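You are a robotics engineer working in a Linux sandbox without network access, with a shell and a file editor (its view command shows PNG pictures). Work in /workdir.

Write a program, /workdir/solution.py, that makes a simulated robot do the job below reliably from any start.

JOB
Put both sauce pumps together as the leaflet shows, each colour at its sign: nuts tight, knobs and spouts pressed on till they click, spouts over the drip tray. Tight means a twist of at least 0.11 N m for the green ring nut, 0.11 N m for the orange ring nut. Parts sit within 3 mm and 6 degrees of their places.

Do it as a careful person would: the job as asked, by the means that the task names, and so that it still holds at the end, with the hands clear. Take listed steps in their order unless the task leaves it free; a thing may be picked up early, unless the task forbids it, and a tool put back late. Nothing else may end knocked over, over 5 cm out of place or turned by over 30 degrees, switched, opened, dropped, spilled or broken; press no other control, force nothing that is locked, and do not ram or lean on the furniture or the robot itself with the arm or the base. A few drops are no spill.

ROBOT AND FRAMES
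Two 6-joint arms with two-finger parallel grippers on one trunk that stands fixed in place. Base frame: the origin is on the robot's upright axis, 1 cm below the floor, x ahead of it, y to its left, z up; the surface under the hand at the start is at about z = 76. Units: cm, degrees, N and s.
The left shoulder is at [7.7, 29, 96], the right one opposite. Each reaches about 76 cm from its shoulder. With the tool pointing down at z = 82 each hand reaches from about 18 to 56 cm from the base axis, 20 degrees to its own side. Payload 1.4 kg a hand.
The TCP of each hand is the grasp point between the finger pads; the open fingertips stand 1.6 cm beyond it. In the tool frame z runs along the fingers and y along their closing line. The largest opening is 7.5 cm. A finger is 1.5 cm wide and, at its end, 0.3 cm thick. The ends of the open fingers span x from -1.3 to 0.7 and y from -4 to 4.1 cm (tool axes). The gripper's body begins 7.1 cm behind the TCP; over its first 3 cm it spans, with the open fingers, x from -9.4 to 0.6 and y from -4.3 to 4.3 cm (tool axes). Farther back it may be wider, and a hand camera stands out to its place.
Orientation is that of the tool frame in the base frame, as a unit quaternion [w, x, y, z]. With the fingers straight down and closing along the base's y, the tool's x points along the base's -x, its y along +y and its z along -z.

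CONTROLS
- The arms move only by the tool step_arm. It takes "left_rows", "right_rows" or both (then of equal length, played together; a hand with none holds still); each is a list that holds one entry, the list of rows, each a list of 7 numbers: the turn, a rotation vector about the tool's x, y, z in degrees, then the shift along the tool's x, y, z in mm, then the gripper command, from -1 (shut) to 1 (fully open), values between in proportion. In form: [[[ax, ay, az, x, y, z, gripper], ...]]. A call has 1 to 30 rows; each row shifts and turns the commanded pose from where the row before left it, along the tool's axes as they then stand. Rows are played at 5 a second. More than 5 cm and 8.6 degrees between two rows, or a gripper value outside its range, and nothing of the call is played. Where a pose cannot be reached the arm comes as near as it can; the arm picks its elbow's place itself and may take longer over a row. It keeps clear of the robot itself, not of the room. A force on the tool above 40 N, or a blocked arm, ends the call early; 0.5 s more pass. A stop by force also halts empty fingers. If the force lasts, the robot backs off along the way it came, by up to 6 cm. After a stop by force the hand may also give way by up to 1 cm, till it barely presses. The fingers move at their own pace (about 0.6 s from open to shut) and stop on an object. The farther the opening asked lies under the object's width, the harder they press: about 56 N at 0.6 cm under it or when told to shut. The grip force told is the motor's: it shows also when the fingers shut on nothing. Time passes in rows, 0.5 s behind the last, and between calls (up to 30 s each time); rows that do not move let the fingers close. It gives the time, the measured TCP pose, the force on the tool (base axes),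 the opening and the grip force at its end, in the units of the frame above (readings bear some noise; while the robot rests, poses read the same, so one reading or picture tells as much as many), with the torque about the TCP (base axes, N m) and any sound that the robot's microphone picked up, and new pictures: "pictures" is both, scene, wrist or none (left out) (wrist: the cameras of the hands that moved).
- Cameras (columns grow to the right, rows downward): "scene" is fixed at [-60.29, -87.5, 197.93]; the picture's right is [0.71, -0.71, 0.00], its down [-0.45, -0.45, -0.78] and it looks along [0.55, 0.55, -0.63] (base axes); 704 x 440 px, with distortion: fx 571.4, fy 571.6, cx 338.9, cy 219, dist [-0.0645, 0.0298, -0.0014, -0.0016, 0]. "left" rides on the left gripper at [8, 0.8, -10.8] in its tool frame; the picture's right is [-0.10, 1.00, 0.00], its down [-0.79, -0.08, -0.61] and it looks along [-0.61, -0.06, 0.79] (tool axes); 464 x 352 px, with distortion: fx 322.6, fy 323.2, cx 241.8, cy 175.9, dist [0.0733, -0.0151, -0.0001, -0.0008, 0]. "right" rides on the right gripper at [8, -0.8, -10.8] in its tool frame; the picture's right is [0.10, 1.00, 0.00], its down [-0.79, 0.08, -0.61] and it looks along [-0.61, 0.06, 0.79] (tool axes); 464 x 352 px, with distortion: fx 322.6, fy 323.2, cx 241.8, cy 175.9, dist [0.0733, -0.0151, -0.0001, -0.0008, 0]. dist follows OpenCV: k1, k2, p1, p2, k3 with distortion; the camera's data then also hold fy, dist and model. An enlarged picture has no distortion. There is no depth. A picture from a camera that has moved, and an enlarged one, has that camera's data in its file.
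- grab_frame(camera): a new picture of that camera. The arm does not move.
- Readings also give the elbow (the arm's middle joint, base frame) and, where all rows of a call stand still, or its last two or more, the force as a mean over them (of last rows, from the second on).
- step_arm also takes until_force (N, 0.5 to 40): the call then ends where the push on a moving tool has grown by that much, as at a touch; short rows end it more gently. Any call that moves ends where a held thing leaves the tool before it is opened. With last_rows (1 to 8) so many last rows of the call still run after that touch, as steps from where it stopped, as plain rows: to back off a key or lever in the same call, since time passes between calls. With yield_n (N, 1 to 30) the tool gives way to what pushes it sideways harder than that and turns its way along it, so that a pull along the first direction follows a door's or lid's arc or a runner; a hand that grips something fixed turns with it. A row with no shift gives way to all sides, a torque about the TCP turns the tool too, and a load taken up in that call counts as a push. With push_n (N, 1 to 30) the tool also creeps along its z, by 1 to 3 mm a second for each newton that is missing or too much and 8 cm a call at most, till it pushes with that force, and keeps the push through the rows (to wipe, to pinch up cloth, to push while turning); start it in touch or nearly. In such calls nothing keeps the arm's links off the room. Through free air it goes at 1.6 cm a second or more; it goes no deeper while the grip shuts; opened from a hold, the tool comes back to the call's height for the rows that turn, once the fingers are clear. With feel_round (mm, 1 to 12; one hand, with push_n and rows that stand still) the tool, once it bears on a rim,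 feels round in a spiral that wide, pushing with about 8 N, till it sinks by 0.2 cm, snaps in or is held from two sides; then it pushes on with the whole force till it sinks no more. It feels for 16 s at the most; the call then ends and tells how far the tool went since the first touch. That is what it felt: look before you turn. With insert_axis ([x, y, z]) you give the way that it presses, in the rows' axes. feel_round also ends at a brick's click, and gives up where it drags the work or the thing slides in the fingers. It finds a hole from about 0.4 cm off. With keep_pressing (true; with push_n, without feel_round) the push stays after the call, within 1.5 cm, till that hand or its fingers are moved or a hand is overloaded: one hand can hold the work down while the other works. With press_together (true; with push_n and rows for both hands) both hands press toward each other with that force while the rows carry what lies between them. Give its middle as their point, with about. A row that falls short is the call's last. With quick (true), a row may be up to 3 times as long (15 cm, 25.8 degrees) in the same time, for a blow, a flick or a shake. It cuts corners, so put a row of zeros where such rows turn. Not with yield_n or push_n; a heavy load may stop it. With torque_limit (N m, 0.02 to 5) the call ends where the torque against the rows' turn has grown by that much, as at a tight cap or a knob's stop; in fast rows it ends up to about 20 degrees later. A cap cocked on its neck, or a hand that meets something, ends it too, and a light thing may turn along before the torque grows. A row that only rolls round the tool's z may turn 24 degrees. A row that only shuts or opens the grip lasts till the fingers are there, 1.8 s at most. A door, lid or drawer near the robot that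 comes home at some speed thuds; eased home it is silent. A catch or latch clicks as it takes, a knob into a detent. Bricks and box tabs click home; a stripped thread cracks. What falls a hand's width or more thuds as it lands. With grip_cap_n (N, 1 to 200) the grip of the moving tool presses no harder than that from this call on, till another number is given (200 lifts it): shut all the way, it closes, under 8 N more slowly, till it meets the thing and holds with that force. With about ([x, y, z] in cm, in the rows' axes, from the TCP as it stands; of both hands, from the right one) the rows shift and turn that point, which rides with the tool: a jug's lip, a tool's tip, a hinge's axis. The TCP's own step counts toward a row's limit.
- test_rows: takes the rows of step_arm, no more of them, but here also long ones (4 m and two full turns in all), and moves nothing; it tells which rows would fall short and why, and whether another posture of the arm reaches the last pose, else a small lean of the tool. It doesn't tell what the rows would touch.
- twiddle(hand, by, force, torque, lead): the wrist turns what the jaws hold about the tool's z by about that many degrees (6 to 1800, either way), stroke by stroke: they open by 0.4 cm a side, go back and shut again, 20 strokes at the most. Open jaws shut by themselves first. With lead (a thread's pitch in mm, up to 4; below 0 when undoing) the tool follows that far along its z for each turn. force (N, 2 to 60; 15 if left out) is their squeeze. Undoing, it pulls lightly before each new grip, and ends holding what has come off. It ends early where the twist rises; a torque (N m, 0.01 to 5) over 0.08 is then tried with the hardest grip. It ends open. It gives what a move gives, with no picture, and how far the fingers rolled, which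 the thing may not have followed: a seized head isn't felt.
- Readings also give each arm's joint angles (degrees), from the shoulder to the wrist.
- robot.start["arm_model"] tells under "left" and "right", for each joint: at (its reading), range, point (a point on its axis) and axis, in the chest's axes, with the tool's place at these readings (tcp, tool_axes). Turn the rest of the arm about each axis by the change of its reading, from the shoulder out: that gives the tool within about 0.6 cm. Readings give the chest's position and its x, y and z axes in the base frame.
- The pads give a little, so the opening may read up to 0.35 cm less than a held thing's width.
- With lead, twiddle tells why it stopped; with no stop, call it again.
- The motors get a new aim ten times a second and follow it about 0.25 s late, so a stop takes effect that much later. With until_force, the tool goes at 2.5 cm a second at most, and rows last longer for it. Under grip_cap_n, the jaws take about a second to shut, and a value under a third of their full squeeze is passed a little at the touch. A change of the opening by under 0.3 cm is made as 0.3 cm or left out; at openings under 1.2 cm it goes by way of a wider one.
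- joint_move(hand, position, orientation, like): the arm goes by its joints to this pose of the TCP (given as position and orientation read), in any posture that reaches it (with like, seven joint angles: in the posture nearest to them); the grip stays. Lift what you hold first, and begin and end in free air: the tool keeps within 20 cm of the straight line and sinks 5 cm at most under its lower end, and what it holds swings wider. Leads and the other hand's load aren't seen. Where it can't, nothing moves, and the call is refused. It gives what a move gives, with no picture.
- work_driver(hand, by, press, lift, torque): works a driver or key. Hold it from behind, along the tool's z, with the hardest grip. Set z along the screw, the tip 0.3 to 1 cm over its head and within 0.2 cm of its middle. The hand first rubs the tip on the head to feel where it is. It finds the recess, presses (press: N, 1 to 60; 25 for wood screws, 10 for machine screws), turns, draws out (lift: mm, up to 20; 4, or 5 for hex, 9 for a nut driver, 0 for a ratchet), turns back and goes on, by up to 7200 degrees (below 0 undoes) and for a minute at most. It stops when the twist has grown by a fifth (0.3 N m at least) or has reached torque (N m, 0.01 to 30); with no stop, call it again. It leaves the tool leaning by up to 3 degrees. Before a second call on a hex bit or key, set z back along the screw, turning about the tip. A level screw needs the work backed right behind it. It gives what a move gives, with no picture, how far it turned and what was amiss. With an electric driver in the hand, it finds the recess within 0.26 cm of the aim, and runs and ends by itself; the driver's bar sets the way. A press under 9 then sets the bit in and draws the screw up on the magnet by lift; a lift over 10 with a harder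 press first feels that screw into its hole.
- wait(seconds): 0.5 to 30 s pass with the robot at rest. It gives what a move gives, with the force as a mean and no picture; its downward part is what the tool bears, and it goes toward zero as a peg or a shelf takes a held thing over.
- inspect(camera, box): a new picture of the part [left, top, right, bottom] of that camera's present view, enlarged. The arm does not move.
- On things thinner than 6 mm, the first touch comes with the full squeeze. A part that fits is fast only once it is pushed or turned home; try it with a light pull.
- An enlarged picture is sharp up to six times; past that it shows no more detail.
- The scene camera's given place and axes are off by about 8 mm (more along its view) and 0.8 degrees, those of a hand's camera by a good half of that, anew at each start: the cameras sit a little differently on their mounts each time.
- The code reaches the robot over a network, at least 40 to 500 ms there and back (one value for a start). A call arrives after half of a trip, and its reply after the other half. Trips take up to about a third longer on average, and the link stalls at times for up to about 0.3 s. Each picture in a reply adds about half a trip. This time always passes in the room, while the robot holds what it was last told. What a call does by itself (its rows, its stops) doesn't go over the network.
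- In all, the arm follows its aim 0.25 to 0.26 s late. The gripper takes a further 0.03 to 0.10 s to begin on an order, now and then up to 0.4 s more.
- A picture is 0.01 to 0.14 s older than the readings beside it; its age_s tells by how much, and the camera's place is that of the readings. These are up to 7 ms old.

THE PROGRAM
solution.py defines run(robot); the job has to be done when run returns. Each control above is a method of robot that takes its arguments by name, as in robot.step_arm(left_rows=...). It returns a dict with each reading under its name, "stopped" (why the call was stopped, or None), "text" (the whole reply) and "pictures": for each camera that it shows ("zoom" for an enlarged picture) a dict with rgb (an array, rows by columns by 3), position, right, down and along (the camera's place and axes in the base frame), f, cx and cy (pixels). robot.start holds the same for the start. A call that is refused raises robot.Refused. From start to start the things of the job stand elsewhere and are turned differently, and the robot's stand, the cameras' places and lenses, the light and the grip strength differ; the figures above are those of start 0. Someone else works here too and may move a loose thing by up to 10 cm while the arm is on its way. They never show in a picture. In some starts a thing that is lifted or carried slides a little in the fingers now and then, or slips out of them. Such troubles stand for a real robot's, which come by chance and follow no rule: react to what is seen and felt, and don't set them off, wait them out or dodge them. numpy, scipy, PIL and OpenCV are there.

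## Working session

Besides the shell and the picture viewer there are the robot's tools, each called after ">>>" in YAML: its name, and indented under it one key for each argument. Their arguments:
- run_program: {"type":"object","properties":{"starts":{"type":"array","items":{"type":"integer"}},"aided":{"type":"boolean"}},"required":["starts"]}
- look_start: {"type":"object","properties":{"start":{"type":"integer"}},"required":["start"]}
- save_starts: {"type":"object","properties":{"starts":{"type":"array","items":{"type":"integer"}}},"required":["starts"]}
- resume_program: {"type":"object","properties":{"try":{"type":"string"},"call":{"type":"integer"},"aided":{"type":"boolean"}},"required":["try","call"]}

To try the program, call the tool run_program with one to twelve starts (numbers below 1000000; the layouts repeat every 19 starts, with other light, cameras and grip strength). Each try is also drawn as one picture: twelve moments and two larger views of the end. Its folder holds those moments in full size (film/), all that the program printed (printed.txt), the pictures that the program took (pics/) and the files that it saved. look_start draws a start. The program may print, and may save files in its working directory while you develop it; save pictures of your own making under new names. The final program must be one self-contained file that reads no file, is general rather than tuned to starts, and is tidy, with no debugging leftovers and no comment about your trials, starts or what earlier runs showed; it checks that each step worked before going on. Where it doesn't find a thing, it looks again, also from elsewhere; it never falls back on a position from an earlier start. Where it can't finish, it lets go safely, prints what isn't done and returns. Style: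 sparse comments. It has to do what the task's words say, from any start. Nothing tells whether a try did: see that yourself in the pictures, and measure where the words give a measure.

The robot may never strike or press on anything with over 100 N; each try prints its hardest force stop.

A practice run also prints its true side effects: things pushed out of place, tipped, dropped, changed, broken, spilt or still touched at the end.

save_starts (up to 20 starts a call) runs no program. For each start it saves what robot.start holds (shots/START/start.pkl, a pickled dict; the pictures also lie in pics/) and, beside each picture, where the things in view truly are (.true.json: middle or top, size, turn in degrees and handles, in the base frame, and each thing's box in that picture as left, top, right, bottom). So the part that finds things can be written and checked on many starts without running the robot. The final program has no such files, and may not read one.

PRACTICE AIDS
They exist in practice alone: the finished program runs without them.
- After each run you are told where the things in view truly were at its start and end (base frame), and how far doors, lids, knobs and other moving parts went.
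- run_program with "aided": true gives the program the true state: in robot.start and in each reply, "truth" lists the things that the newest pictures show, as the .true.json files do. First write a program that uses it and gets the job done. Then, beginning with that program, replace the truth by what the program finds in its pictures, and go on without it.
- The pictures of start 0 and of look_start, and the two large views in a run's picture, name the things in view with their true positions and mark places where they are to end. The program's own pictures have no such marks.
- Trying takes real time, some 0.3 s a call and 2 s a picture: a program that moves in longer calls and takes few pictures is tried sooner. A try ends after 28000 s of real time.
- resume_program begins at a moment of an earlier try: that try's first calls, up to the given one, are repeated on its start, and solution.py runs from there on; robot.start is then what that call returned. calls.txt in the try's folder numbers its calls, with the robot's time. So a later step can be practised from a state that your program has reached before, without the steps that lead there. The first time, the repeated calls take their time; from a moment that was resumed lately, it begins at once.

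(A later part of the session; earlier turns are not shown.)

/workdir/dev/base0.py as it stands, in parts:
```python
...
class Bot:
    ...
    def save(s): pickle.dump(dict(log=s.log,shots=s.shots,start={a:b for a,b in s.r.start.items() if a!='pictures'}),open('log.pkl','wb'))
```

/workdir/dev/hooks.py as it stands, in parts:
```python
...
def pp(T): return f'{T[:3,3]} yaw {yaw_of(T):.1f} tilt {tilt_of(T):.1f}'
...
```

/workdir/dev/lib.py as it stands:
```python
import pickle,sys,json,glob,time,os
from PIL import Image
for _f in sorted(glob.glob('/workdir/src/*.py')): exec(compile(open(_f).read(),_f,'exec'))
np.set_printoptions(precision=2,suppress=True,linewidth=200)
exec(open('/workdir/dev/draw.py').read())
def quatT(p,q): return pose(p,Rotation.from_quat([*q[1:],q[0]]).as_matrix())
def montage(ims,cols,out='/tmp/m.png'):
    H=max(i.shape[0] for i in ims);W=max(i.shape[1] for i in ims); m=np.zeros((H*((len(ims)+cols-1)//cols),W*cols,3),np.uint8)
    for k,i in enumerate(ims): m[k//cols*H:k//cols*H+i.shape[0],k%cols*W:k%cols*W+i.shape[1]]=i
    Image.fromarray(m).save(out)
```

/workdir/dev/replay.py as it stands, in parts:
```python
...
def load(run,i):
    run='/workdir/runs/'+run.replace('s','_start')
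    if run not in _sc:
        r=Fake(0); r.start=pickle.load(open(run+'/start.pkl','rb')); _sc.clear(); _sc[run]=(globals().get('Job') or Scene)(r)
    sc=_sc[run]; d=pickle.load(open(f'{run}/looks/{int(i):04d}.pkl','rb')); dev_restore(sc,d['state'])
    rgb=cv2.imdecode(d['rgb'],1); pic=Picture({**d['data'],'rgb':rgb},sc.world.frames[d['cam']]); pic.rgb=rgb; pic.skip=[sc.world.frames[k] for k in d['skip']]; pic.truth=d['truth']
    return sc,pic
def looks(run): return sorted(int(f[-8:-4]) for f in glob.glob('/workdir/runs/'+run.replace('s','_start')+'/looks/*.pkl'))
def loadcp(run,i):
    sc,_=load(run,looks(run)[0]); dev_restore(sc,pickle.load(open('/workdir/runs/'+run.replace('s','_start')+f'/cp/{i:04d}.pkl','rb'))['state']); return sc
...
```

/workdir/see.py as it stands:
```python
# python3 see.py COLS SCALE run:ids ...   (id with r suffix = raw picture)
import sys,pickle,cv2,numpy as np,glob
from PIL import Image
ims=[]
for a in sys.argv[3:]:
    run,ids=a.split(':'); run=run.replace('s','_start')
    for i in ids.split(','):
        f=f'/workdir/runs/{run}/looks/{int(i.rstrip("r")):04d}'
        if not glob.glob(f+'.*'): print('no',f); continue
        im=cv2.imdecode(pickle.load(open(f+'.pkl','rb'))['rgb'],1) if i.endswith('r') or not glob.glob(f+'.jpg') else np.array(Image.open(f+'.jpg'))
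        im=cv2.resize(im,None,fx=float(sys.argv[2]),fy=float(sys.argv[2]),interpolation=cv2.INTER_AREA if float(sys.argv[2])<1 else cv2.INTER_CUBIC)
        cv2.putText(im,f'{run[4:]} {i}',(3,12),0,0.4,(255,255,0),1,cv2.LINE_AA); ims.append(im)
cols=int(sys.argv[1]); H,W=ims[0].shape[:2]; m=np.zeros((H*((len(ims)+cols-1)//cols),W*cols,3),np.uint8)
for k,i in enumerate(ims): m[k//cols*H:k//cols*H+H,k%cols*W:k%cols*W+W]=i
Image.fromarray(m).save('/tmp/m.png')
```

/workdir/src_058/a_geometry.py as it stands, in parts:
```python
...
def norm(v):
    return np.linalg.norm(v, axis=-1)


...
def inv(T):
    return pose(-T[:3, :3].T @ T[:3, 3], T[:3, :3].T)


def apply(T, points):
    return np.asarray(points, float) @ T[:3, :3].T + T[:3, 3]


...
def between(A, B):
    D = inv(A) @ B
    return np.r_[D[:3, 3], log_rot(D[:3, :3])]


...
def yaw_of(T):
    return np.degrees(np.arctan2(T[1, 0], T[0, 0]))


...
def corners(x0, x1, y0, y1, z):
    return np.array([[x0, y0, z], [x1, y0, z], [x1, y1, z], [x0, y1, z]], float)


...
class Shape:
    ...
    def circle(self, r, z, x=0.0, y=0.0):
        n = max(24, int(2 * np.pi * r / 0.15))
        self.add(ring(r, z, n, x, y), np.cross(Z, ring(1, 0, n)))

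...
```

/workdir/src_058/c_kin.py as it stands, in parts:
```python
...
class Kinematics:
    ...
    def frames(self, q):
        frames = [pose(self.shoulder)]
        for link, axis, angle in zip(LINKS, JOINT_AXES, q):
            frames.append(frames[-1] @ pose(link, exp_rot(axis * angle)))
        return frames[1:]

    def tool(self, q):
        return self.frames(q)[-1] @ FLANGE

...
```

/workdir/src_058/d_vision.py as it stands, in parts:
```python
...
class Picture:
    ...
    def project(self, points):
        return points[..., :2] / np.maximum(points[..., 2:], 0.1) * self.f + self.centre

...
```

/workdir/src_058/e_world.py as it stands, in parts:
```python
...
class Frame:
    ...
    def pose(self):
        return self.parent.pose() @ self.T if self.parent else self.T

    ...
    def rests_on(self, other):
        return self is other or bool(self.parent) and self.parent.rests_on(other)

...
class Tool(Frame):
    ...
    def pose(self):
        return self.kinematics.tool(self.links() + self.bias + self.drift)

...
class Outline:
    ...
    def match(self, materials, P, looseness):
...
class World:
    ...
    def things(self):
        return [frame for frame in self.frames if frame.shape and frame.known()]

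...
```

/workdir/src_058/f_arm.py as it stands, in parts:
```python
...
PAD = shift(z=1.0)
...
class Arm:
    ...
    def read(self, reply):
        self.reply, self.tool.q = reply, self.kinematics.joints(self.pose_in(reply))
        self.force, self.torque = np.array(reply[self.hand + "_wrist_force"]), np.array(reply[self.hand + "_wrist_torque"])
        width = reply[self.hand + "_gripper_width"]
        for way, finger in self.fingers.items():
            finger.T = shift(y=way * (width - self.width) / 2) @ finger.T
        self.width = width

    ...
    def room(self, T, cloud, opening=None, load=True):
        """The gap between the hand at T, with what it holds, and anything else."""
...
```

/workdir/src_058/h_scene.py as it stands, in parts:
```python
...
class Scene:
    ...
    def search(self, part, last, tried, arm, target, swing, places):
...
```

```bash
cd /workdir && awk '/== orange nut/{f=1} /== green collar/{f=0} f' runs/059_start48/printed.txt | grep -v "look\|Mz" | cut -c1-200 | sed -n 1,90p; awk '/== green lid/{f=1} /== orange lid/{f=0} f' runs/059_start48/printed.txt | cut -c1-200 | head -24
```

```text
== orange nut @call 544 t=1128 real=1449
  to_seat[544] orange nut right cost 12 lean 20 pad [0.   0.   1.25] goal [47.09 -2.51 87.24] yaw 50.0 tilt 0.0
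  travel[545] left to [ 28.    34.82 102.  ] err [ 0.04 -0.06  0.04] q [ 13. -11.  15.  73.  -2.  12.]
  travel[546] right to [ 32.03 -31.4   81.88] err [-0.03 -0.04 -0.03] q [-2.  2. 52. 12. -3.  8.]
  sees[547] orange nut True 0.79 [ 32.38 -31.52  75.95] yaw 5.4 tilt 0.1
  settle[549] err [ 0.07  0.04 -0.01] F [ 0.5 -1.   0.2]
  sees[550] orange nut True 0.78 [ 32.39 -31.53  75.96] yaw 5.4 tilt 0.1
  reach[551] right err [-0.13  0.01  0.09] F [-0.2  0.2  1.4]
  grip[552] right (0, 30.0) width 3.82 F [-1.  0.  2.] grip 29.8
  move[553] right err [0.11 0.06 0.03] F [ 0.2 -0.7 -1.6] M [-0.05  0.01  0.07]
  move[555] right err [-0.05  0.04  0.07] F [3.6 3.2 2.1] M [-0.05  0.05 -0.01]
  travel[555] right to [46.68 -2.75 96.27] err [-0.05  0.04  0.07] q [ 35.  44. -43.  66.   1.  -0.]
  travel[556] left to [ 38.87  17.33 105.72] err [ 0.02 -0.07 -0.22] q [-17.  11. -15.  75. -17.  43.]
  likeliest[559] orange nut score 0.67 proof 0.75 station 0.76
  sight[559] orange nut 0.67 off [-0.1  -0.04  7.27] yaw -0.2 tilt 0.6 pad [-0.16  0.05  1.53] lean 18.6
  settle[561] err [ 0.03 -0.01 -0.01] F [2.4 1.8 0.2]
  likeliest[563] orange nut score 0.68 proof 0.76 station 0.76
  sight[563] orange nut 0.68 off [ 0.1  -0.02  6.86] yaw -0.3 tilt 0.5 pad [-0.19  0.06  1.55] lean 18.4
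  move[564] right err [0.   0.16 0.08] F [2.6 1.8 0.2] M [-0.07  0.01 -0.01]
  work_in[564] True rise 4.21 goal 4.53 miss 0.17
  move[565] right err [-0.02  0.26  0.46] F [2.  1.1 1.6] M [-0.04  0.05  0.03]
  bear[566] (1.8, 0, 0) d [-0.03  0.26  0.52] F [ 0.1 -0.8  3.1] M [-0.08  0.03 -0.02]
  work_in[566] True rise 1.07 goal 1.10 miss 0.25
  travel[567] left to [ 28.   34.8 102. ] err [-0.16 -0.08  0.02] q [ 13. -11.  15.  73.  -2.  12.]
  stroke[567] [ 80 -80]
  grip[568] right (5.45,) width 5.5 F [ 0.7 -0.4  0.1] grip 0.0
  take_bearings[570] 0.71 [ 0.01  0.04  0.02 -0.02 -0.01 -0.04]
  reach[572] right err [-0.08  0.13 -0.28] F [4.9 2.2 1.1]
  grip[573] right (0, 21) width 3.94 F [ 0.4 -0.8  0. ] grip 17.5
  move[575] right err [-0.03  0.04  0.06] F [2.6 2.2 3.6] M [0.   0.01 0.03]
  twist[575] -80 False rise 0.82 
  grip[576] right (5.45,) width 5.45 F [1.5 1.5 1.1] grip 0.1
  reach[581] right err [-0.09 -0.1  -0.19] F [2.5 1.  0.5]
  grip[582] right (0, 21) width 3.87 F [-1.5  0.1 -0.1] grip 16.7
  move[584] right err [-0.12  0.08  0.09] F [-3.2 -2.1  0.6] M [ 0.   -0.02  0.02]
  twist[584] -80 False rise 0.68 
  grip[585] right (5.45,) width 5.46 F [-1.7 -1.7 -0.4] grip 0.0
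  reach[590] right err [ 0.14 -0.19  0.02] F [2.8 1.6 1.7]
  grip[591] right (0, 21) width 3.86 F [-0.3 -0.6  0.1] grip 16.9
  move[593] right err [-0.39  0.42  0.08] F [1.5 1.5 2.2] M [0.06 0.04 0.02]
  twist[593] -80 False rise 0.55 
  grip[594] right (5.45,) width 5.45 F [-0.4 -0.9 -0.1] grip 0.0
  reach[599] right err [0.42 0.55 1.02] F [4.5 2.8 6.5]
  grip[600] right (0, 21) width 0.9 F [1.8 0.7 7.6] grip 34.4
Trouble: the orange nut is not in the right hand.
  move[601] left err [-0.18 -0.05  0.01] F [-1.1 -0.8 -0.2] M [-0.04 -0.02 -0.01]
  grip[602] right (2.4,) width 2.39 F [-0.1 -0.1  1.5] grip 0.0
   [603] step_arm: None ['right hand out of reach, approached as far as the arm can: row 6 (row 6: joint 4 at its end (1 is at the shoulder); short by 0.7 cm and 0.0 degrees)']
Trouble: the right arm fell short.
  move[604] left err [-0.29 -0.08 -0.01] F [ 0.7  0.4 -0.5] M [-0.03 -0.04 -0.02]
   [605] step_arm: None ['right hand out of reach, approached as far as the arm can: row 7 (row 7: joint 4 at its end (1 is at the shoulder); short by 0.8 cm and 0.0 degrees)']
Trouble: the right arm fell short.
  move[606] left err [-0.29 -0.08 -0.01] F [0.4 0.7 0. ] M [ 0.02  0.   -0.02]
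   [607] step_arm: None ['right hand out of reach, approached as far as the arm can: row 7 (row 7: joint 4 at its end (1 is at the shoulder); short by 0.7 cm and 0.0 degrees)']
Trouble: the right arm fell short.
  move[608] left err [-0.29 -0.08 -0.01] F [-0.3 -0.8  0.1] M [-0.03  0.   -0.03]
  move[609] right err [-0.12  0.19 -0.85] F [ 3.7  2.4 -0.3] M [ 0.08 -0.14  0.  ]
  stroke[609] [ 56 -64]
   [610] step_arm: None ['right hand out of reach, approached as far as the arm can: row 2 (row 2: joint 4 at its end (1 is at the shoulder); short by 1.4 cm and 1.0 degrees)']
Trouble: the right arm fell short.
  move[611] left err [-0.29 -0.08 -0.01] F [-0.4 -0.2 -0.2] M [-0.01 -0.02 -0.02]
  move[612] right err [-0.41 -0.33 -0.74] F [3.  1.6 0.1] M [ 0.08 -0.11 -0.02]
  stroke[612] [ 56 -64]
  move[614] right err [-1.7  -0.94 -0.6 ] F [2.5 2.9 1.3] M [-0.01  0.04  0.03]
  travel[614] right to [47.65 -2.57 96.62] err [-1.7  -0.94 -0.6 ] q [ 34.  52. -58.  79.   1.   0.]
  move[616] right err [ 0.01 -0.03  0.2 ] F [2.  1.3 0.4] M [0.   0.05 0.  ]
  grip[617] right (5.45,) width 5.4 F [1.8 1.3 1.5] grip 0.0
  take_bearings[619] 0.74 [ 0.07  0.07 -0.03  0.13  0.   -0.23]
  reach[620] right err [ 0.02 -0.04 -0.07] F [ 3.4  1.9 -0.2]
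  grip[621] right (0, 21) width 3.87 F [2.3 1.3 0.4] grip 18.4
  move[623] right err [-0.32 -0.21  0.04] F [-5.6 -3.4  0.2] M [ 0.08 -0.07  0.07]
  twist[623] -64 False rise 0.41 
  grip[624] right (5.45,) width 5.47 F [-2.1 -2.5 -1.3] grip 0.1
  reach[627] right err [-0.11 -0.14 -0.09] F [2.9 1.  0.8]
  grip[628] right (0, 21) width 3.9 F [-1.1  0.1  0.6] grip 17.5
  move[630] right err [-0.27  0.02  0.19] F [-3.2 -3.1 -0.1] M [0.06 0.02 0.  ]
  twist[630] -64 False rise 0.32 
  grip[631] right (5.45,) width 5.41 F [ 0.1 -1.1  0.2] grip 0.0
  reach[634] right err [-0.06  0.13  0.12] F [2.8 2.5 0.2]
  grip[635] right (0, 21) width 3.9 F [2.4 2.1 1. ] grip 17.8
  move[637] right err [-0.18 -0.14  0.07] F [ 0.2 -1.4  0.1] M [0.01 0.   0.04]
  twist[637] -64 False rise 0.22 
  grip[638] right (5.45,) width 5.5 F [-2.7 -1.9 -0.6] grip 0.0
  reach[641] right err [ 0.03 -0.21  0.14] F [2.4 1.2 0.2]
  grip[642] right (0, 21) width 3.94 F [-0.6  0.2 -0.5] grip 17.2
  move[644] right err [-0.36  0.16  0.01] F [-4.4 -3.5 -0.5] M [ 0.07 -0.03  0.04]
  twist[644] -64 False rise 0.12 
  grip[645] right (5.45,) width 5.45 F [-1.8 -1.4 -0.5] grip 0.1
  reach[649] right err [0.02 0.02 0.03] F [2.6 1.4 0.4]
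  grip[650] right (0, 21) width 3.92 F [-0.7 -0.7  0. ] grip 17.8
== green lid @call 114 t=211 real=207
  to_seat[114] green lid left cost 13 lean 15 pad [-0.8  0.   1.5] goal [44.1   6.44 84.05] yaw 5.0 tilt 0.1
  travel[115] right to [ 28. -34. 102.] err [ 0.02  0.21 -0.03] q [ -8. -12.  14.  71.   3.  -8.]
  move[117] left err [-0.07  0.08 -0.02] F [0.2 0.1 1.5] M [-0.03  0.06 -0.04]
  travel[117] left to [48.78 30.36 83.  ] err [-0.07  0.08 -0.02] q [ 1. 36.  1. 37.  2. -6.]
   look 118 l x1.2 lfing:73 lfing:79 gtray:83 glid:87
  sees[118] green lid True 0.86 [49.8  30.49 75.94] yaw 6.2 tilt 0.1
  settle[122] err [ 0.36 -0.25  0.87] F [-3.9 -2.1  6.6]
   look 123 l x1.2 lfing:76 lfing:81 gtray:84 glid:86
  sees[123] green lid True 0.86 [49.79 30.52 75.93] yaw 6.1 tilt 0.1
  reach[124] left err [ 0.71 -0.52  3.42] F [-15.4   1.2  18.8]
Trouble: the left hand met something at the green lid.
  move[125] left err [-0.73  0.36 -4.07] F [-0.8  0.8 -0.8] M [-0.01 -0.02  0.02]
  move[126] right err [-0.05  0.03  0.06] F [-0.9  1.2 -1.4] M [-0.03  0.   -0.05]
  to_seat[126] green lid left cost 21 lean 15 pad [-2.4  0.   1.5] goal [44.08  6.45 84.04] yaw 5.1 tilt 0.1
  move[128] left err [ 0.3  -0.02 -0.03] F [1.6 0.7 1. ] M [0.04 0.07 0.01]
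  travel[128] left to [47.14 30.23 82.99] err [ 0.3  -0.02 -0.03] q [ 1. 34.  6. 35.  3. -6.]
   look 129 l x1.2 lfing:79 lfing:81 gtray:83 glid:87
  sees[129] green lid True 0.88 [49.77 30.51 75.92] yaw 6.1 tilt 0.1
  settle[130] err [ 0.01  0.1  -0.11] F [ 0.7 -0.2  2.2]
   look 131 l x1.2 lfing:80 lfing:81 gtray:83 glid:87
  sees[131] green lid True 0.87 [49.77 30.52 75.92] yaw 6.1 tilt 0.1
  reach[132] left err [-0.09  0.14 -0.  ] F [-1.4 -1.6  0. ]
  grip[133] left (0, 30.0) width 5.74 F [-1.2  0.2  0. ] grip 29.0
```

```bash
cd /workdir && grep -E "look (5[6-9][0-9]|6[01][0-9]) " runs/059_start48/printed.txt | cut -c1-160; python3 see.py 3 0.9 059s48:578,587,596,615,123,15
```

```text
   look 562 l x4.9 otray:81 olid:71 obarr:73 opist:83 onut:72
   look 563 r x1.9 rfing:72 rfing:68 stat:70 gtray:77 gjar:53 glid:84 gbarr:82 gpist:72 gnut:77 olid:83 obarr:73 opist:77 onut:76
   look 570 r x2.4 rfing:57 rfing:53 stat:53 glid:78 gbarr:52 olid:83 obarr:65 opist:65 onut:75
   look 578 r x2.5 rfing:68 rfing:62 glid:77 olid:80 obarr:67 opist:63 onut:73
   look 587 r x2.5 rfing:63 rfing:54 stat:63 gjar:5 glid:79 gbarr:36 olid:83 obarr:69 opist:66 onut:75
   look 596 r x2.4 rfing:75 stat:67 gjar:7 glid:80 gbarr:44 ojar:50 olid:83 obarr:67 opist:69 onut:76
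   look 615 r x1.0 rfing:72 rfing:63 stat:71 gtray:68 gjar:49 glid:82 gbarr:76 gpist:49 gnut:67 otray:78 ojar:61 olid:55 obarr:56 opist:71 onut:56
   look 619 r x2.2 rfing:68 rfing:66 gtray:54 gjar:22 glid:81 ojar:53 olid:86 obarr:72 opist:69 onut:78
no /workdir/runs/059_start48/looks/0015
```

View /tmp/m.png

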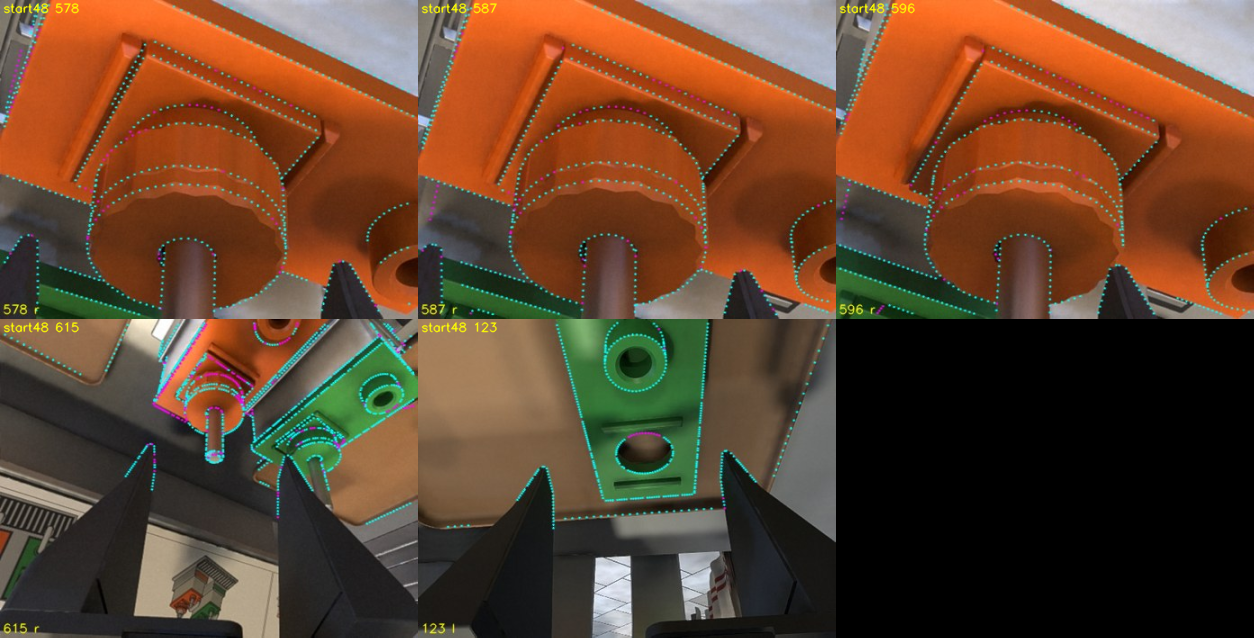

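```bash
cd /workdir && cat dev/replay.py | head -40; cat > /tmp/a.py <<'E'
exec(open('/workdir/dev/replay.py').read())
import re
rows=[]
for d in sorted(glob.glob('/workdir/runs/05[59]_start*')+glob.glob('/workdir/runs/04[45]_start*')):
    L=open(d+'/printed.txt').read().split('\n')
    out=[]
    for i,l in enumerate(L):
        m=re.match(r'  reach\[(\d+)\] (\w+)',l)
        if m and re.search(r'\(0, 2[16]\)',' '.join(L[i+1:i+4])):
            k=[re.match(r'   look (\d+)',x) for x in L[i-3:i]]; k=[x for x in k if x]
            if not k: continue
            n=int(k[-1][1]); st=pickle.load(open(f'{d}/looks/{n:04d}.pkl','rb'))['state']
            a=st['arms'][m[2]=='right']; t=[f for p,f in st['frames'] if 'bias' in f][m[2]=='right']
            e=np.degrees(t['q']-t['way']*t['backlash']-a['aim'])
            K=Kinematics(pickle.load(open(d+'/start.pkl','rb')),m[2])
            de=between(K.tool(a['aim'])@PAD,K.tool(t['q']-t['way']*t['backlash'])@PAD)
            out.append(f'{de[1]:.2f}/{int(m[1])-n}')
            if '059_start48' in d and m[2]=='right': print(n,e,np.degrees(a['aim']).round(),t['way'],de[:3])
    print(d[-11:],*out)
E
python3 /tmp/a.py
```

```text
exec(open('/workdir/dev/lib.py').read()); exec(open('/workdir/dev/fake.py').read())
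_h=open('/workdir/dev/hooks.py').read()
class DEV: calls=0
exec(_h[_h.index('def dev_state'):_h.index('_pi=Picture')]); exec(_h[_h.index('def short'):_h.index('_acc=')]); exec(_h[_h.index('def pp('):_h.index('def dev_wrap')])
_sc={}
def load(run,i):
    run='/workdir/runs/'+run.replace('s','_start')
    if run not in _sc:
        r=Fake(0); r.start=pickle.load(open(run+'/start.pkl','rb')); _sc.clear(); _sc[run]=(globals().get('Job') or Scene)(r)
    sc=_sc[run]; d=pickle.load(open(f'{run}/looks/{int(i):04d}.pkl','rb')); dev_restore(sc,d['state'])
    rgb=cv2.imdecode(d['rgb'],1); pic=Picture({**d['data'],'rgb':rgb},sc.world.frames[d['cam']]); pic.rgb=rgb; pic.skip=[sc.world.frames[k] for k in d['skip']]; pic.truth=d['truth']
    return sc,pic
def looks(run): return sorted(int(f[-8:-4]) for f in glob.glob('/workdir/runs/'+run.replace('s','_start')+'/looks/*.pkl'))
def loadcp(run,i):
    sc,_=load(run,looks(run)[0]); dev_restore(sc,pickle.load(open('/workdir/runs/'+run.replace('s','_start')+f'/cp/{i:04d}.pkl','rb'))['state']); return sc
def why(sc,arm,T,opening=None,ignore=()):
    return {th.name:round(float(r),2) for th in sc.world.things() if not th.rests_on(arm.tool) and th not in ignore for r in [arm.room(T,apply(th.pose(),th.shape.cloud),opening)] if r<0.7}
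044_start40 0.00/1 0.02/1 0.06/4 0.07/1 0.12/3 0.11/1 -0.01/2 0.06/1 0.09/1 0.12/2 0.08/2 -0.08/3 0.15/3 0.02/1 0.28/1 0.01/2 0.17/1 0.05/1 0.09/1 -0.24/1 -0.03/2 -0.20/1
044_start41 -0.13/1 -0.09/1 -0.07/2 -0.41/2 0.13/1 -0.18/2 -0.06/1 -0.22/1 0.04/2 -0.11/2 0.30/3 0.38/1 0.13/1 0.12/2 0.38/1 0.04/1 0.15/1 0.27/1 0.08/3 0.13/2 0.27/3 0.35/2 -0.12/2
045_start10
045_start11 -0.32/1 0.39/3 0.10/1 0.00/1 0.14/2 -0.02/1 -0.01/1 0.08/1 -0.12/1 -0.06/1 0.10/2 -0.01/4 0.07/3 -0.04/2 0.17/3 -0.04/1 0.03/2 0.23/1 0.04/1 0.13/1 0.02/2 -0.10/2 0.17/3 0.15/1 0.17/2 0.02/1
/045_start8 -0.19/1 -0.09/1 0.04/1 -0.03/2 0.08/1 -0.05/1 0.06/1 0.08/1 0.05/1 0.04/1 -0.10/1 -0.07/1 -0.07/1 -0.12/1 -0.03/1 -0.05/1 0.05/1 -0.19/2 -0.14/2 -0.03/3
/045_start9 -0.14/3 0.10/1 0.31/2 0.10/1 -0.01/1 0.03/1 0.38/1 0.05/1 -0.02/1 -0.26/2 0.08/1 -0.06/1 -0.11/1 -0.09/1 -0.09/2 0.05/3 -0.09/1 0.02/1 -0.02/2 0.02/1 -0.06/2 -0.13/2 0.06/1 0.21/3 -0.15/2 0.33/2 -0.03/1 0.23/3 -0.13/2 0.38/2 -0.03/1 0.14/1
055_start12 -0.01/1 -0.03/1 -0.07/1 -0.09/2 0.09/1 0.05/1 0.02/2 0.16/1 -0.05/1 0.19/2 -0.16/2 0.02/1 -0.00/3 0.11/2 0.09/1 0.03/3 0.21/3 -0.13/4 0.23/2 -0.01/1 0.04/3 0.09/2 0.15/2 -0.16/1 0.08/1 0.05/1 -0.09/1 -0.14/1 -0.15/1 -0.05/1 -0.04/4 0.27/3 -0.14/1 -0.03/2 0.10/1 0.12/1 -0.02/1
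055_start13 -0.19/2 -0.21/1 -0.21/1 -0.24/1 -0.18/1 -0.11/2 -0.07/1 -0.31/1 -0.11/1 -0.12/3 -0.06/4 0.05/2 -0.06/2 0.04/1 -0.08/2 0.09/3 -0.05/2 0.14/3 0.07/3 0.12/2 0.20/3 -0.09/2 -0.27/4 -0.03/3 0.06/1 0.15/1 0.09/1 -0.04/3
055_start14 -0.24/1 -0.30/1 -0.13/1 -0.10/1 -0.12/1 -0.15/1 -0.15/1 -0.11/1 -0.21/2 -0.14/1 -0.19/3 -0.23/1 -0.39/1 -0.10/1 -0.23/1 -0.21/1 -0.17/1 -0.26/1
055_start15 -0.02/1 0.10/1 0.01/2 0.06/2 0.08/1 -0.12/1 -0.07/1 -0.24/2 0.18/3 0.08/2 0.08/1 -0.12/1 -0.03/1 -0.11/2 0.05/2 -0.13/1 -0.07/1 0.14/1 0.02/1 0.08/1 0.01/1 0.13/1 0.09/1 0.06/1 0.11/1 -0.03/1 0.06/1 -0.02/1 -0.03/3 0.23/2 -0.10/3 0.33/3 0.05/2
059_start16 -0.12/3 0.28/3 -0.08/4 0.18/4 -0.12/3 0.15/3 -0.13/3 0.03/4 -0.12/4 0.19/4 -0.16/2 0.00/2 0.08/1 -0.11/3 -0.21/1 -0.20/1 -0.24/2 0.02/1 -0.19/1 -0.18/3 -0.11/2 0.21/2 -0.11/1 -0.27/1 -0.03/1 0.07/1 0.08/3 -0.02/1 -0.04/1 0.08/1 0.14/1 0.11/1
059_start17 -0.19/1 -0.37/3 -0.09/1 -0.00/3 -0.12/1 -0.07/1 -0.15/1 -0.08/1 0.06/1 0.01/2 -0.02/1 -0.10/1 -0.10/1 -0.07/2 -0.10/1 -0.04/1 -0.01/1 -0.11/1 -0.16/2 0.01/2 -0.08/1
570 [ 0.03  0.34 -1.54 -0.27  0.25 -0.09] [ 33.  57. -56.  83.  19. -82.] [-1.  1. -1.  1.  1. -1.] [-0.31 -0.63 -0.33]
578 [-0.08 -0.61  0.96 -1.15 -0.57 -0.24] [ 32.  58. -58.  83.  19. -81.] [-1.  1. -1.  1.  1. -1.] [ 0.17 -0.3  -0.15]
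587 [-0.05 -1.33  1.73 -2.05 -0.26 -0.22] [ 32.  60. -61.  84.  19. -80.] [-1.  1. -1.  1.  1. -1.] [-0.09 -0.52 -0.39]
596 [-0.02 -1.35  2.42 -4.17  0.44 -0.04] [ 32.  63. -66.  87.  18. -81.] [-1.  1. -1.  1.  1. -1.] [-0.35 -1.2  -0.09]
619 [-0.11 -0.43  0.67 -0.5   0.25 -0.5 ] [ 33.  54. -49.  71.  16. -56.] [-1.  1. -1.  1.  1. -1.] [-0.02 -0.06 -0.07]
626 [-0.03 -0.44  0.64 -0.55  0.31  0.13] [ 33.  52. -45.  70.  15. -56.] [-1.  1. -1.  1.  1. -1.] [-0.11  0.01 -0.07]
633 [-0.09  0.18 -0.79  0.39  0.51  0.06] [ 33.  50. -42.  67.  15. -54.] [-1.  1. -1.  1.  1. -1.] [-0.21 -0.06 -0.16]
640 [-0.12 -0.04 -0.33  0.11  0.26 -0.19] [ 33.  50. -42.  68.  16. -55.] [-1.  1. -1.  1.  1. -1.] [-0.1  -0.11 -0.17]
647 [-0.02  0.18 -0.2  -0.2   0.41 -0.04] [ 33.  49. -39.  66.  15. -53.] [-1.  1. -1.  1.  1. -1.] [-0.15 -0.06  0.09]
662 [-0.15 -0.03 -0.6   0.47  0.01 -0.24] [ 33.  50. -40.  67.  16. -55.] [-1.  1. -1.  1.  1. -1.] [-0.02 -0.14 -0.3 ]
673 [ 0.2   0.95 -0.2   0.09  0.69 -0.08] [ 33.  49. -39.  65.  15. -53.] [-1.  1. -1.  1.  1. -1.] [-0.01  0.32  0.74]
059_start48 -0.14/3 -0.13/4 0.23/4 -0.12/4 0.19/2 0.08/2 0.10/1 0.05/1 -0.04/1 -0.63/2 -0.30/3 -0.52/3 -1.20/3 -0.06/1 0.01/1 -0.06/1 -0.11/1 -0.06/2 -0.14/4 0.32/3
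059_start49 -0.08/1 -0.08/1 -0.17/4 -0.17/2 -0.16/2 -0.47/2 0.01/2 -0.16/2 -0.11/1 -0.18/4 0.03/1 -0.06/1 -0.17/2 0.15/3 -0.08/2 0.05/1 -0.11/1 -0.02/1 -0.23/3 -0.07/1 -0.13/2 0.08/2 0.05/1 0.09/2 0.26/1 0.20/3
```

```bash
cd /workdir && cat > /tmp/b.py <<'E'
exec(open('/workdir/dev/replay.py').read())
from PIL import Image
ims=[]
for run in sys.argv[1:]:
    best=[]
    for i in looks(run):
        d=pickle.load(open('/workdir/runs/'+run.replace('s','_start')+f'/looks/{i:04d}.pkl','rb'))
        if d['data']['f']>360 or i<60: continue
        sc,pic=load(run,i)
        M=inv(pic.camera.pose())@sc.stand.pose()
        for y in (24,-24):
            p=apply(M,[[16.8,y,14.4]]); px=pic.project(p)[0]
            if p[0,2]>5 and 15<px[0]<450 and 10<px[1]<260: best.append((y,px[1],i))
    for y in (24,-24):
        c=sorted(b[1:] for b in best if b[0]==y)
        for _,i in c[:1]:
            sc,pic=load(run,i); M=inv(pic.camera.pose())@sc.stand.pose(); im=cv2.resize(pic.rgb,None,fx=1.4,fy=1.4)
            for z in (13.3,15.5):
                c=corners(16.8,20,-24,24,z)
                for a,b in zip(c,np.roll(c,1,0)):
                    for q in apply(M,np.linspace(a,b,int(3*norm(a-b)))):
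                        if q[2]>3: cv2.circle(im,tuple(int(v*1.4) for v in pic.project(q)),1,(0,255,255),-1)
            ims.append(im); print(run,i,y,pp(inv(sc.stand.pose())@sc.station.pose()),'|',pp(sc.stand.pose()))
while len(ims)%2: ims.append(0*ims[0])
Image.fromarray(np.vstack([np.hstack(ims[i:i+2]) for i in range(0,len(ims),2)])).save('/tmp/m.png')
E
python3 /tmp/b.py 059s48 059s17; cat > /tmp/c.py <<'E'
exec(open('/workdir/dev/replay.py').read())
sc,pic=load('059s48',123); arm=sc.arms[0]; T=arm.tool.pose()
print({th.name:round(float(arm.room(T,apply(th.pose(),th.shape.cloud))),2) for th in sc.world.things() if not th.rests_on(arm.tool) and arm.room(T,apply(th.pose(),th.shape.cloud))<2.9})
M=inv(sc.stand.pose())@T
for s in arm.tool.shape.solids: p=apply(M,s.points); print(p.min(0),p.max(0), p[p[:,0].argmax()])
print([apply(inv(sc.stand.pose()),f[:3,3]) for f in arm.kinematics.frames(arm.tool.q)])
E
python3 /tmp/c.py
```

```text
059s48 697 24 [0.81 1.25 0.  ] yaw 2.4 tilt 0.0 | [40.26  0.4  75.43] yaw 3.0 tilt 0.0
059s48 730 -24 [0.71 1.42 0.  ] yaw 2.6 tilt 0.0 | [40.25  0.3  75.44] yaw 2.9 tilt 0.0
059s17 441 24 [-1.46  0.05  0.  ] yaw 2.5 tilt 0.0 | [46.21  7.28 74.64] yaw 3.2 tilt 0.0
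059s17 771 -24 [-1.44  0.19  0.  ] yaw 2.9 tilt 0.0 | [46.21  7.29 74.62] yaw 3.2 tilt 0.0
{'leaflet stand': 0.06, 'green lid': 2.63}
[ 6.47 25.43 12.61] [17.17 34.46 17.47] [17.17 25.87 15.54]
[ 6.89 26.97 15.2 ] [14.48 32.91 23.38] [14.48 29.49 16.85]
[-1.68 27.61 15.62] [ 8.51 31.64 19.98] [ 8.51 28.04 18.45]
[-3.65 27.31 13.99] [-0.3  31.43 17.22] [-0.3  27.44 15.45]
[ 1.7  23.01 20.14] [16.52 36.85 29.29] [16.52 28.87 24.01]
[array([-33.33,  31.93,  20.56]), array([-31.33,  31.88,  20.56]), array([-15.61,  31.43,  41.76]), array([ 7.24, 30.79, 31.08]), array([ 9.4 , 30.73, 24.01]), array([ 9.4 , 30.73, 24.01])]
```

View /tmp/m.png

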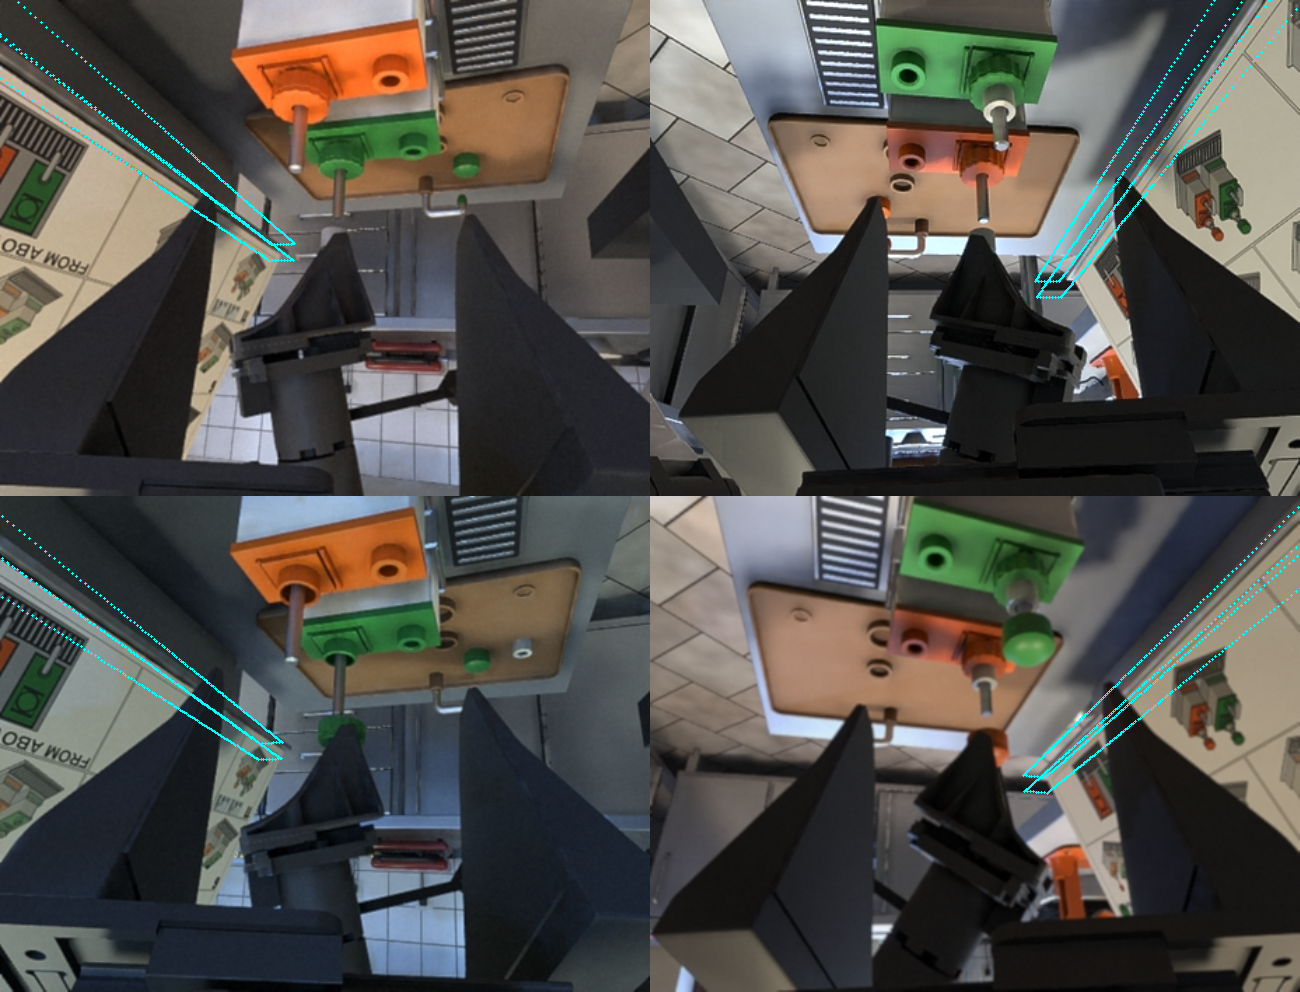

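```bash
cd /workdir && cat > /tmp/d.py <<'E'
import cv2,pickle,numpy as np,glob
from PIL import Image
a=cv2.imdecode(pickle.load(open('/workdir/runs/059_start48/looks/0697.pkl','rb'))['rgb'],1)
a=cv2.resize(a[90:300,100:280][::-1,::-1],None,fx=3,fy=3,interpolation=cv2.INTER_CUBIC)
fs=sorted(glob.glob('/workdir/runs/059_start48/film/*')); print(fs)
b=np.array(Image.open('/workdir/runs/059_start48/pics/000_scene.png').convert('RGB')); b=cv2.resize(b,None,fx=630/b.shape[0],fy=630/b.shape[0])
Image.fromarray(np.hstack([a,b])).save('/tmp/m.png')
E
python3 /tmp/d.py | cut -c1-300
```

```text
['/workdir/runs/059_start48/film/00_0s.png', '/workdir/runs/059_start48/film/01_56s.png', '/workdir/runs/059_start48/film/02_109s.png', '/workdir/runs/059_start48/film/03_174s.png', '/workdir/runs/059_start48/film/04_273s.png', '/workdir/runs/059_start48/film/05_429s.png', '/workdir/runs/059_start48
```

View /tmp/m.png

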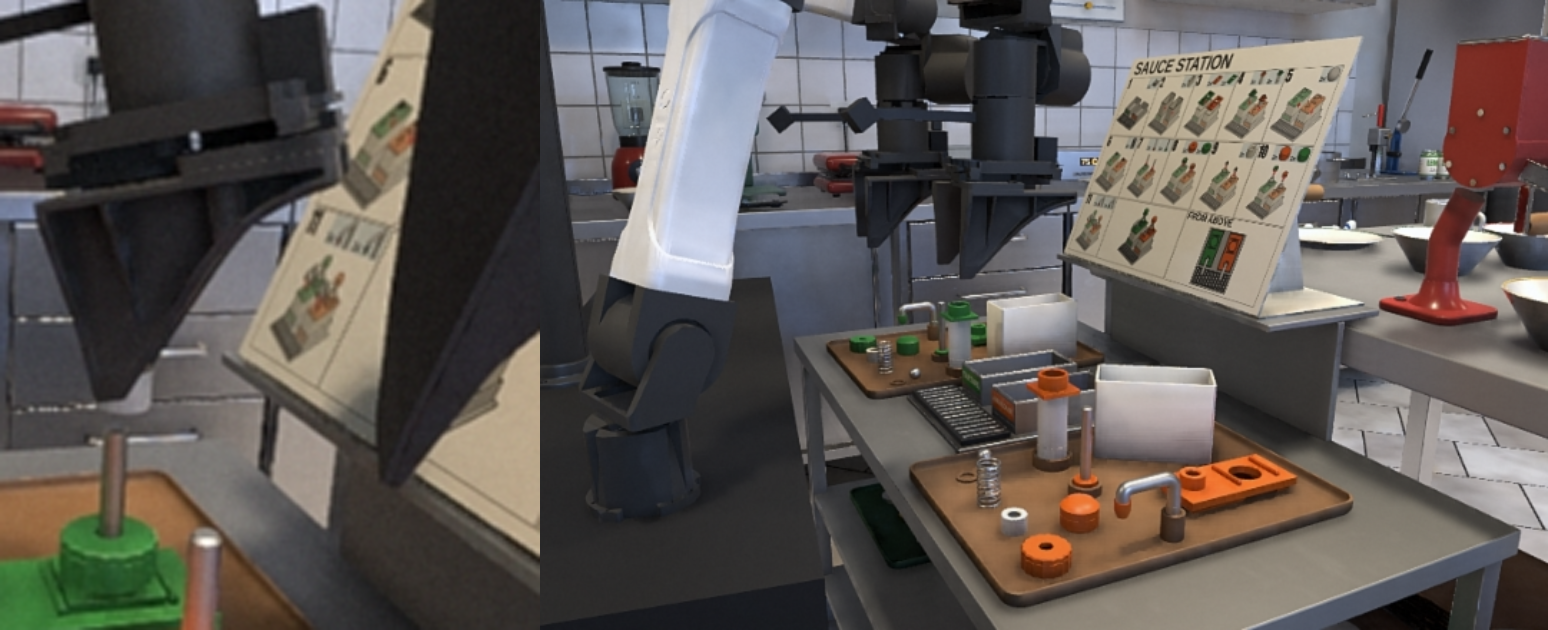

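```bash
cd /workdir && cat > /tmp/e.py <<'E'
exec(open('/workdir/dev/replay.py').read())
f=lambda T:f'({T[0,3]:5.1f} {T[1,3]:5.1f} {yaw_of(T):4.1f})'
for d in sorted(glob.glob('/workdir/runs/05[59]_start*')+glob.glob('/workdir/runs/04[45]_start*')):
    run=d.split('/')[-1].replace('_start','s'); i=int(sorted(glob.glob(d+'/cp/*'))[0][-8:-4]); sc=loadcp(run,i)
    print(run.ljust(7),'layout',f(sc.stand.pose()),'station',f(sc.station.T),'trays',*[f(p.tray.T) for p in sc.pumps],'stand',f(sc.stand.T))
E
python3 /tmp/e.py
```

```text
044s40  layout ( 48.1  -0.8  6.0) station ( -0.5   0.2 -1.2) trays ( -2.5  22.9 -1.2) ( -1.9 -21.8 -1.6) stand (  0.0   0.0  0.0)
044s41  layout ( 37.4  17.6  4.2) station (  1.2   0.6 -1.0) trays ( -6.1  22.9  2.8) ( -4.0 -22.2  2.9) stand (  0.0   0.0  0.0)
045s10  layout ( 40.4   1.5  3.9) station (  0.4  -0.1  1.3) trays ( -0.8  22.2  1.8) ( -1.6 -22.7  1.3) stand (  0.0   0.0  0.0)
045s11  layout ( 49.0   7.2 -2.7) station (  1.2  -0.4  0.7) trays ( -0.7  22.1  0.3) ( -3.5 -22.7 -0.3) stand (  0.0   0.0  0.0)
045s8   layout ( 46.9  -1.6 -0.4) station ( -1.8   0.5 -2.2) trays ( -2.2  23.0 -1.3) ( -3.2 -22.2 -1.1) stand (  0.0   0.0  0.0)
045s9   layout ( 50.0   9.4  3.1) station ( -0.1  -0.2 -1.6) trays ( -2.0  22.4 -1.4) ( -1.0 -22.4 -1.2) stand (  0.0   0.0  0.0)
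055s12  layout ( 53.8  12.5  4.5) station ( -0.9   0.9  1.5) trays ( -3.9  23.4  1.7) ( -2.8 -21.7  1.6) stand (  0.0   0.0  0.0)
055s13  layout ( 48.5   7.0 -4.4) station ( -0.6   0.3 -1.4) trays ( -1.5  22.7 -0.6) ( -3.6 -22.1 -1.4) stand (  0.0   0.0  0.0)
055s14  layout ( 42.7  -0.4  7.5) station (  0.7   0.7 -0.6) trays ( -1.4  23.2 -0.9) ( -2.8 -21.7  0.1) stand (  0.0   0.0  0.0)
055s15  layout ( 51.9   9.1  2.0) station (  0.1   1.2  0.8) trays ( -2.7  23.7  1.1) ( -2.0 -21.4  0.9) stand (  0.0   0.0  0.0)
059s16  layout ( 52.8  -4.1 -5.5) station (  0.9  -0.4 -0.6) trays ( -1.4  22.2 -0.6) ( -1.9 -22.9 -0.7) stand (  0.0   0.0  0.0)
059s17  layout ( 46.2   7.2  3.5) station ( -1.4   0.0  2.7) trays ( -4.2  22.9  3.4) ( -2.9 -22.5  2.7) stand (  0.0   0.0  0.0)
059s48  layout ( 40.8  -0.3  3.0) station (  0.3   1.6  1.8) trays ( -1.0  23.9  2.9) ( -1.4 -21.0  2.0) stand (  0.0   0.0  0.0)
059s49  layout ( 50.0   5.6 -4.1) station (  0.2   1.3  2.2) trays ( -2.3  23.8  1.8) ( -3.9 -21.1  1.4) stand (  0.0   0.0  0.0)
```

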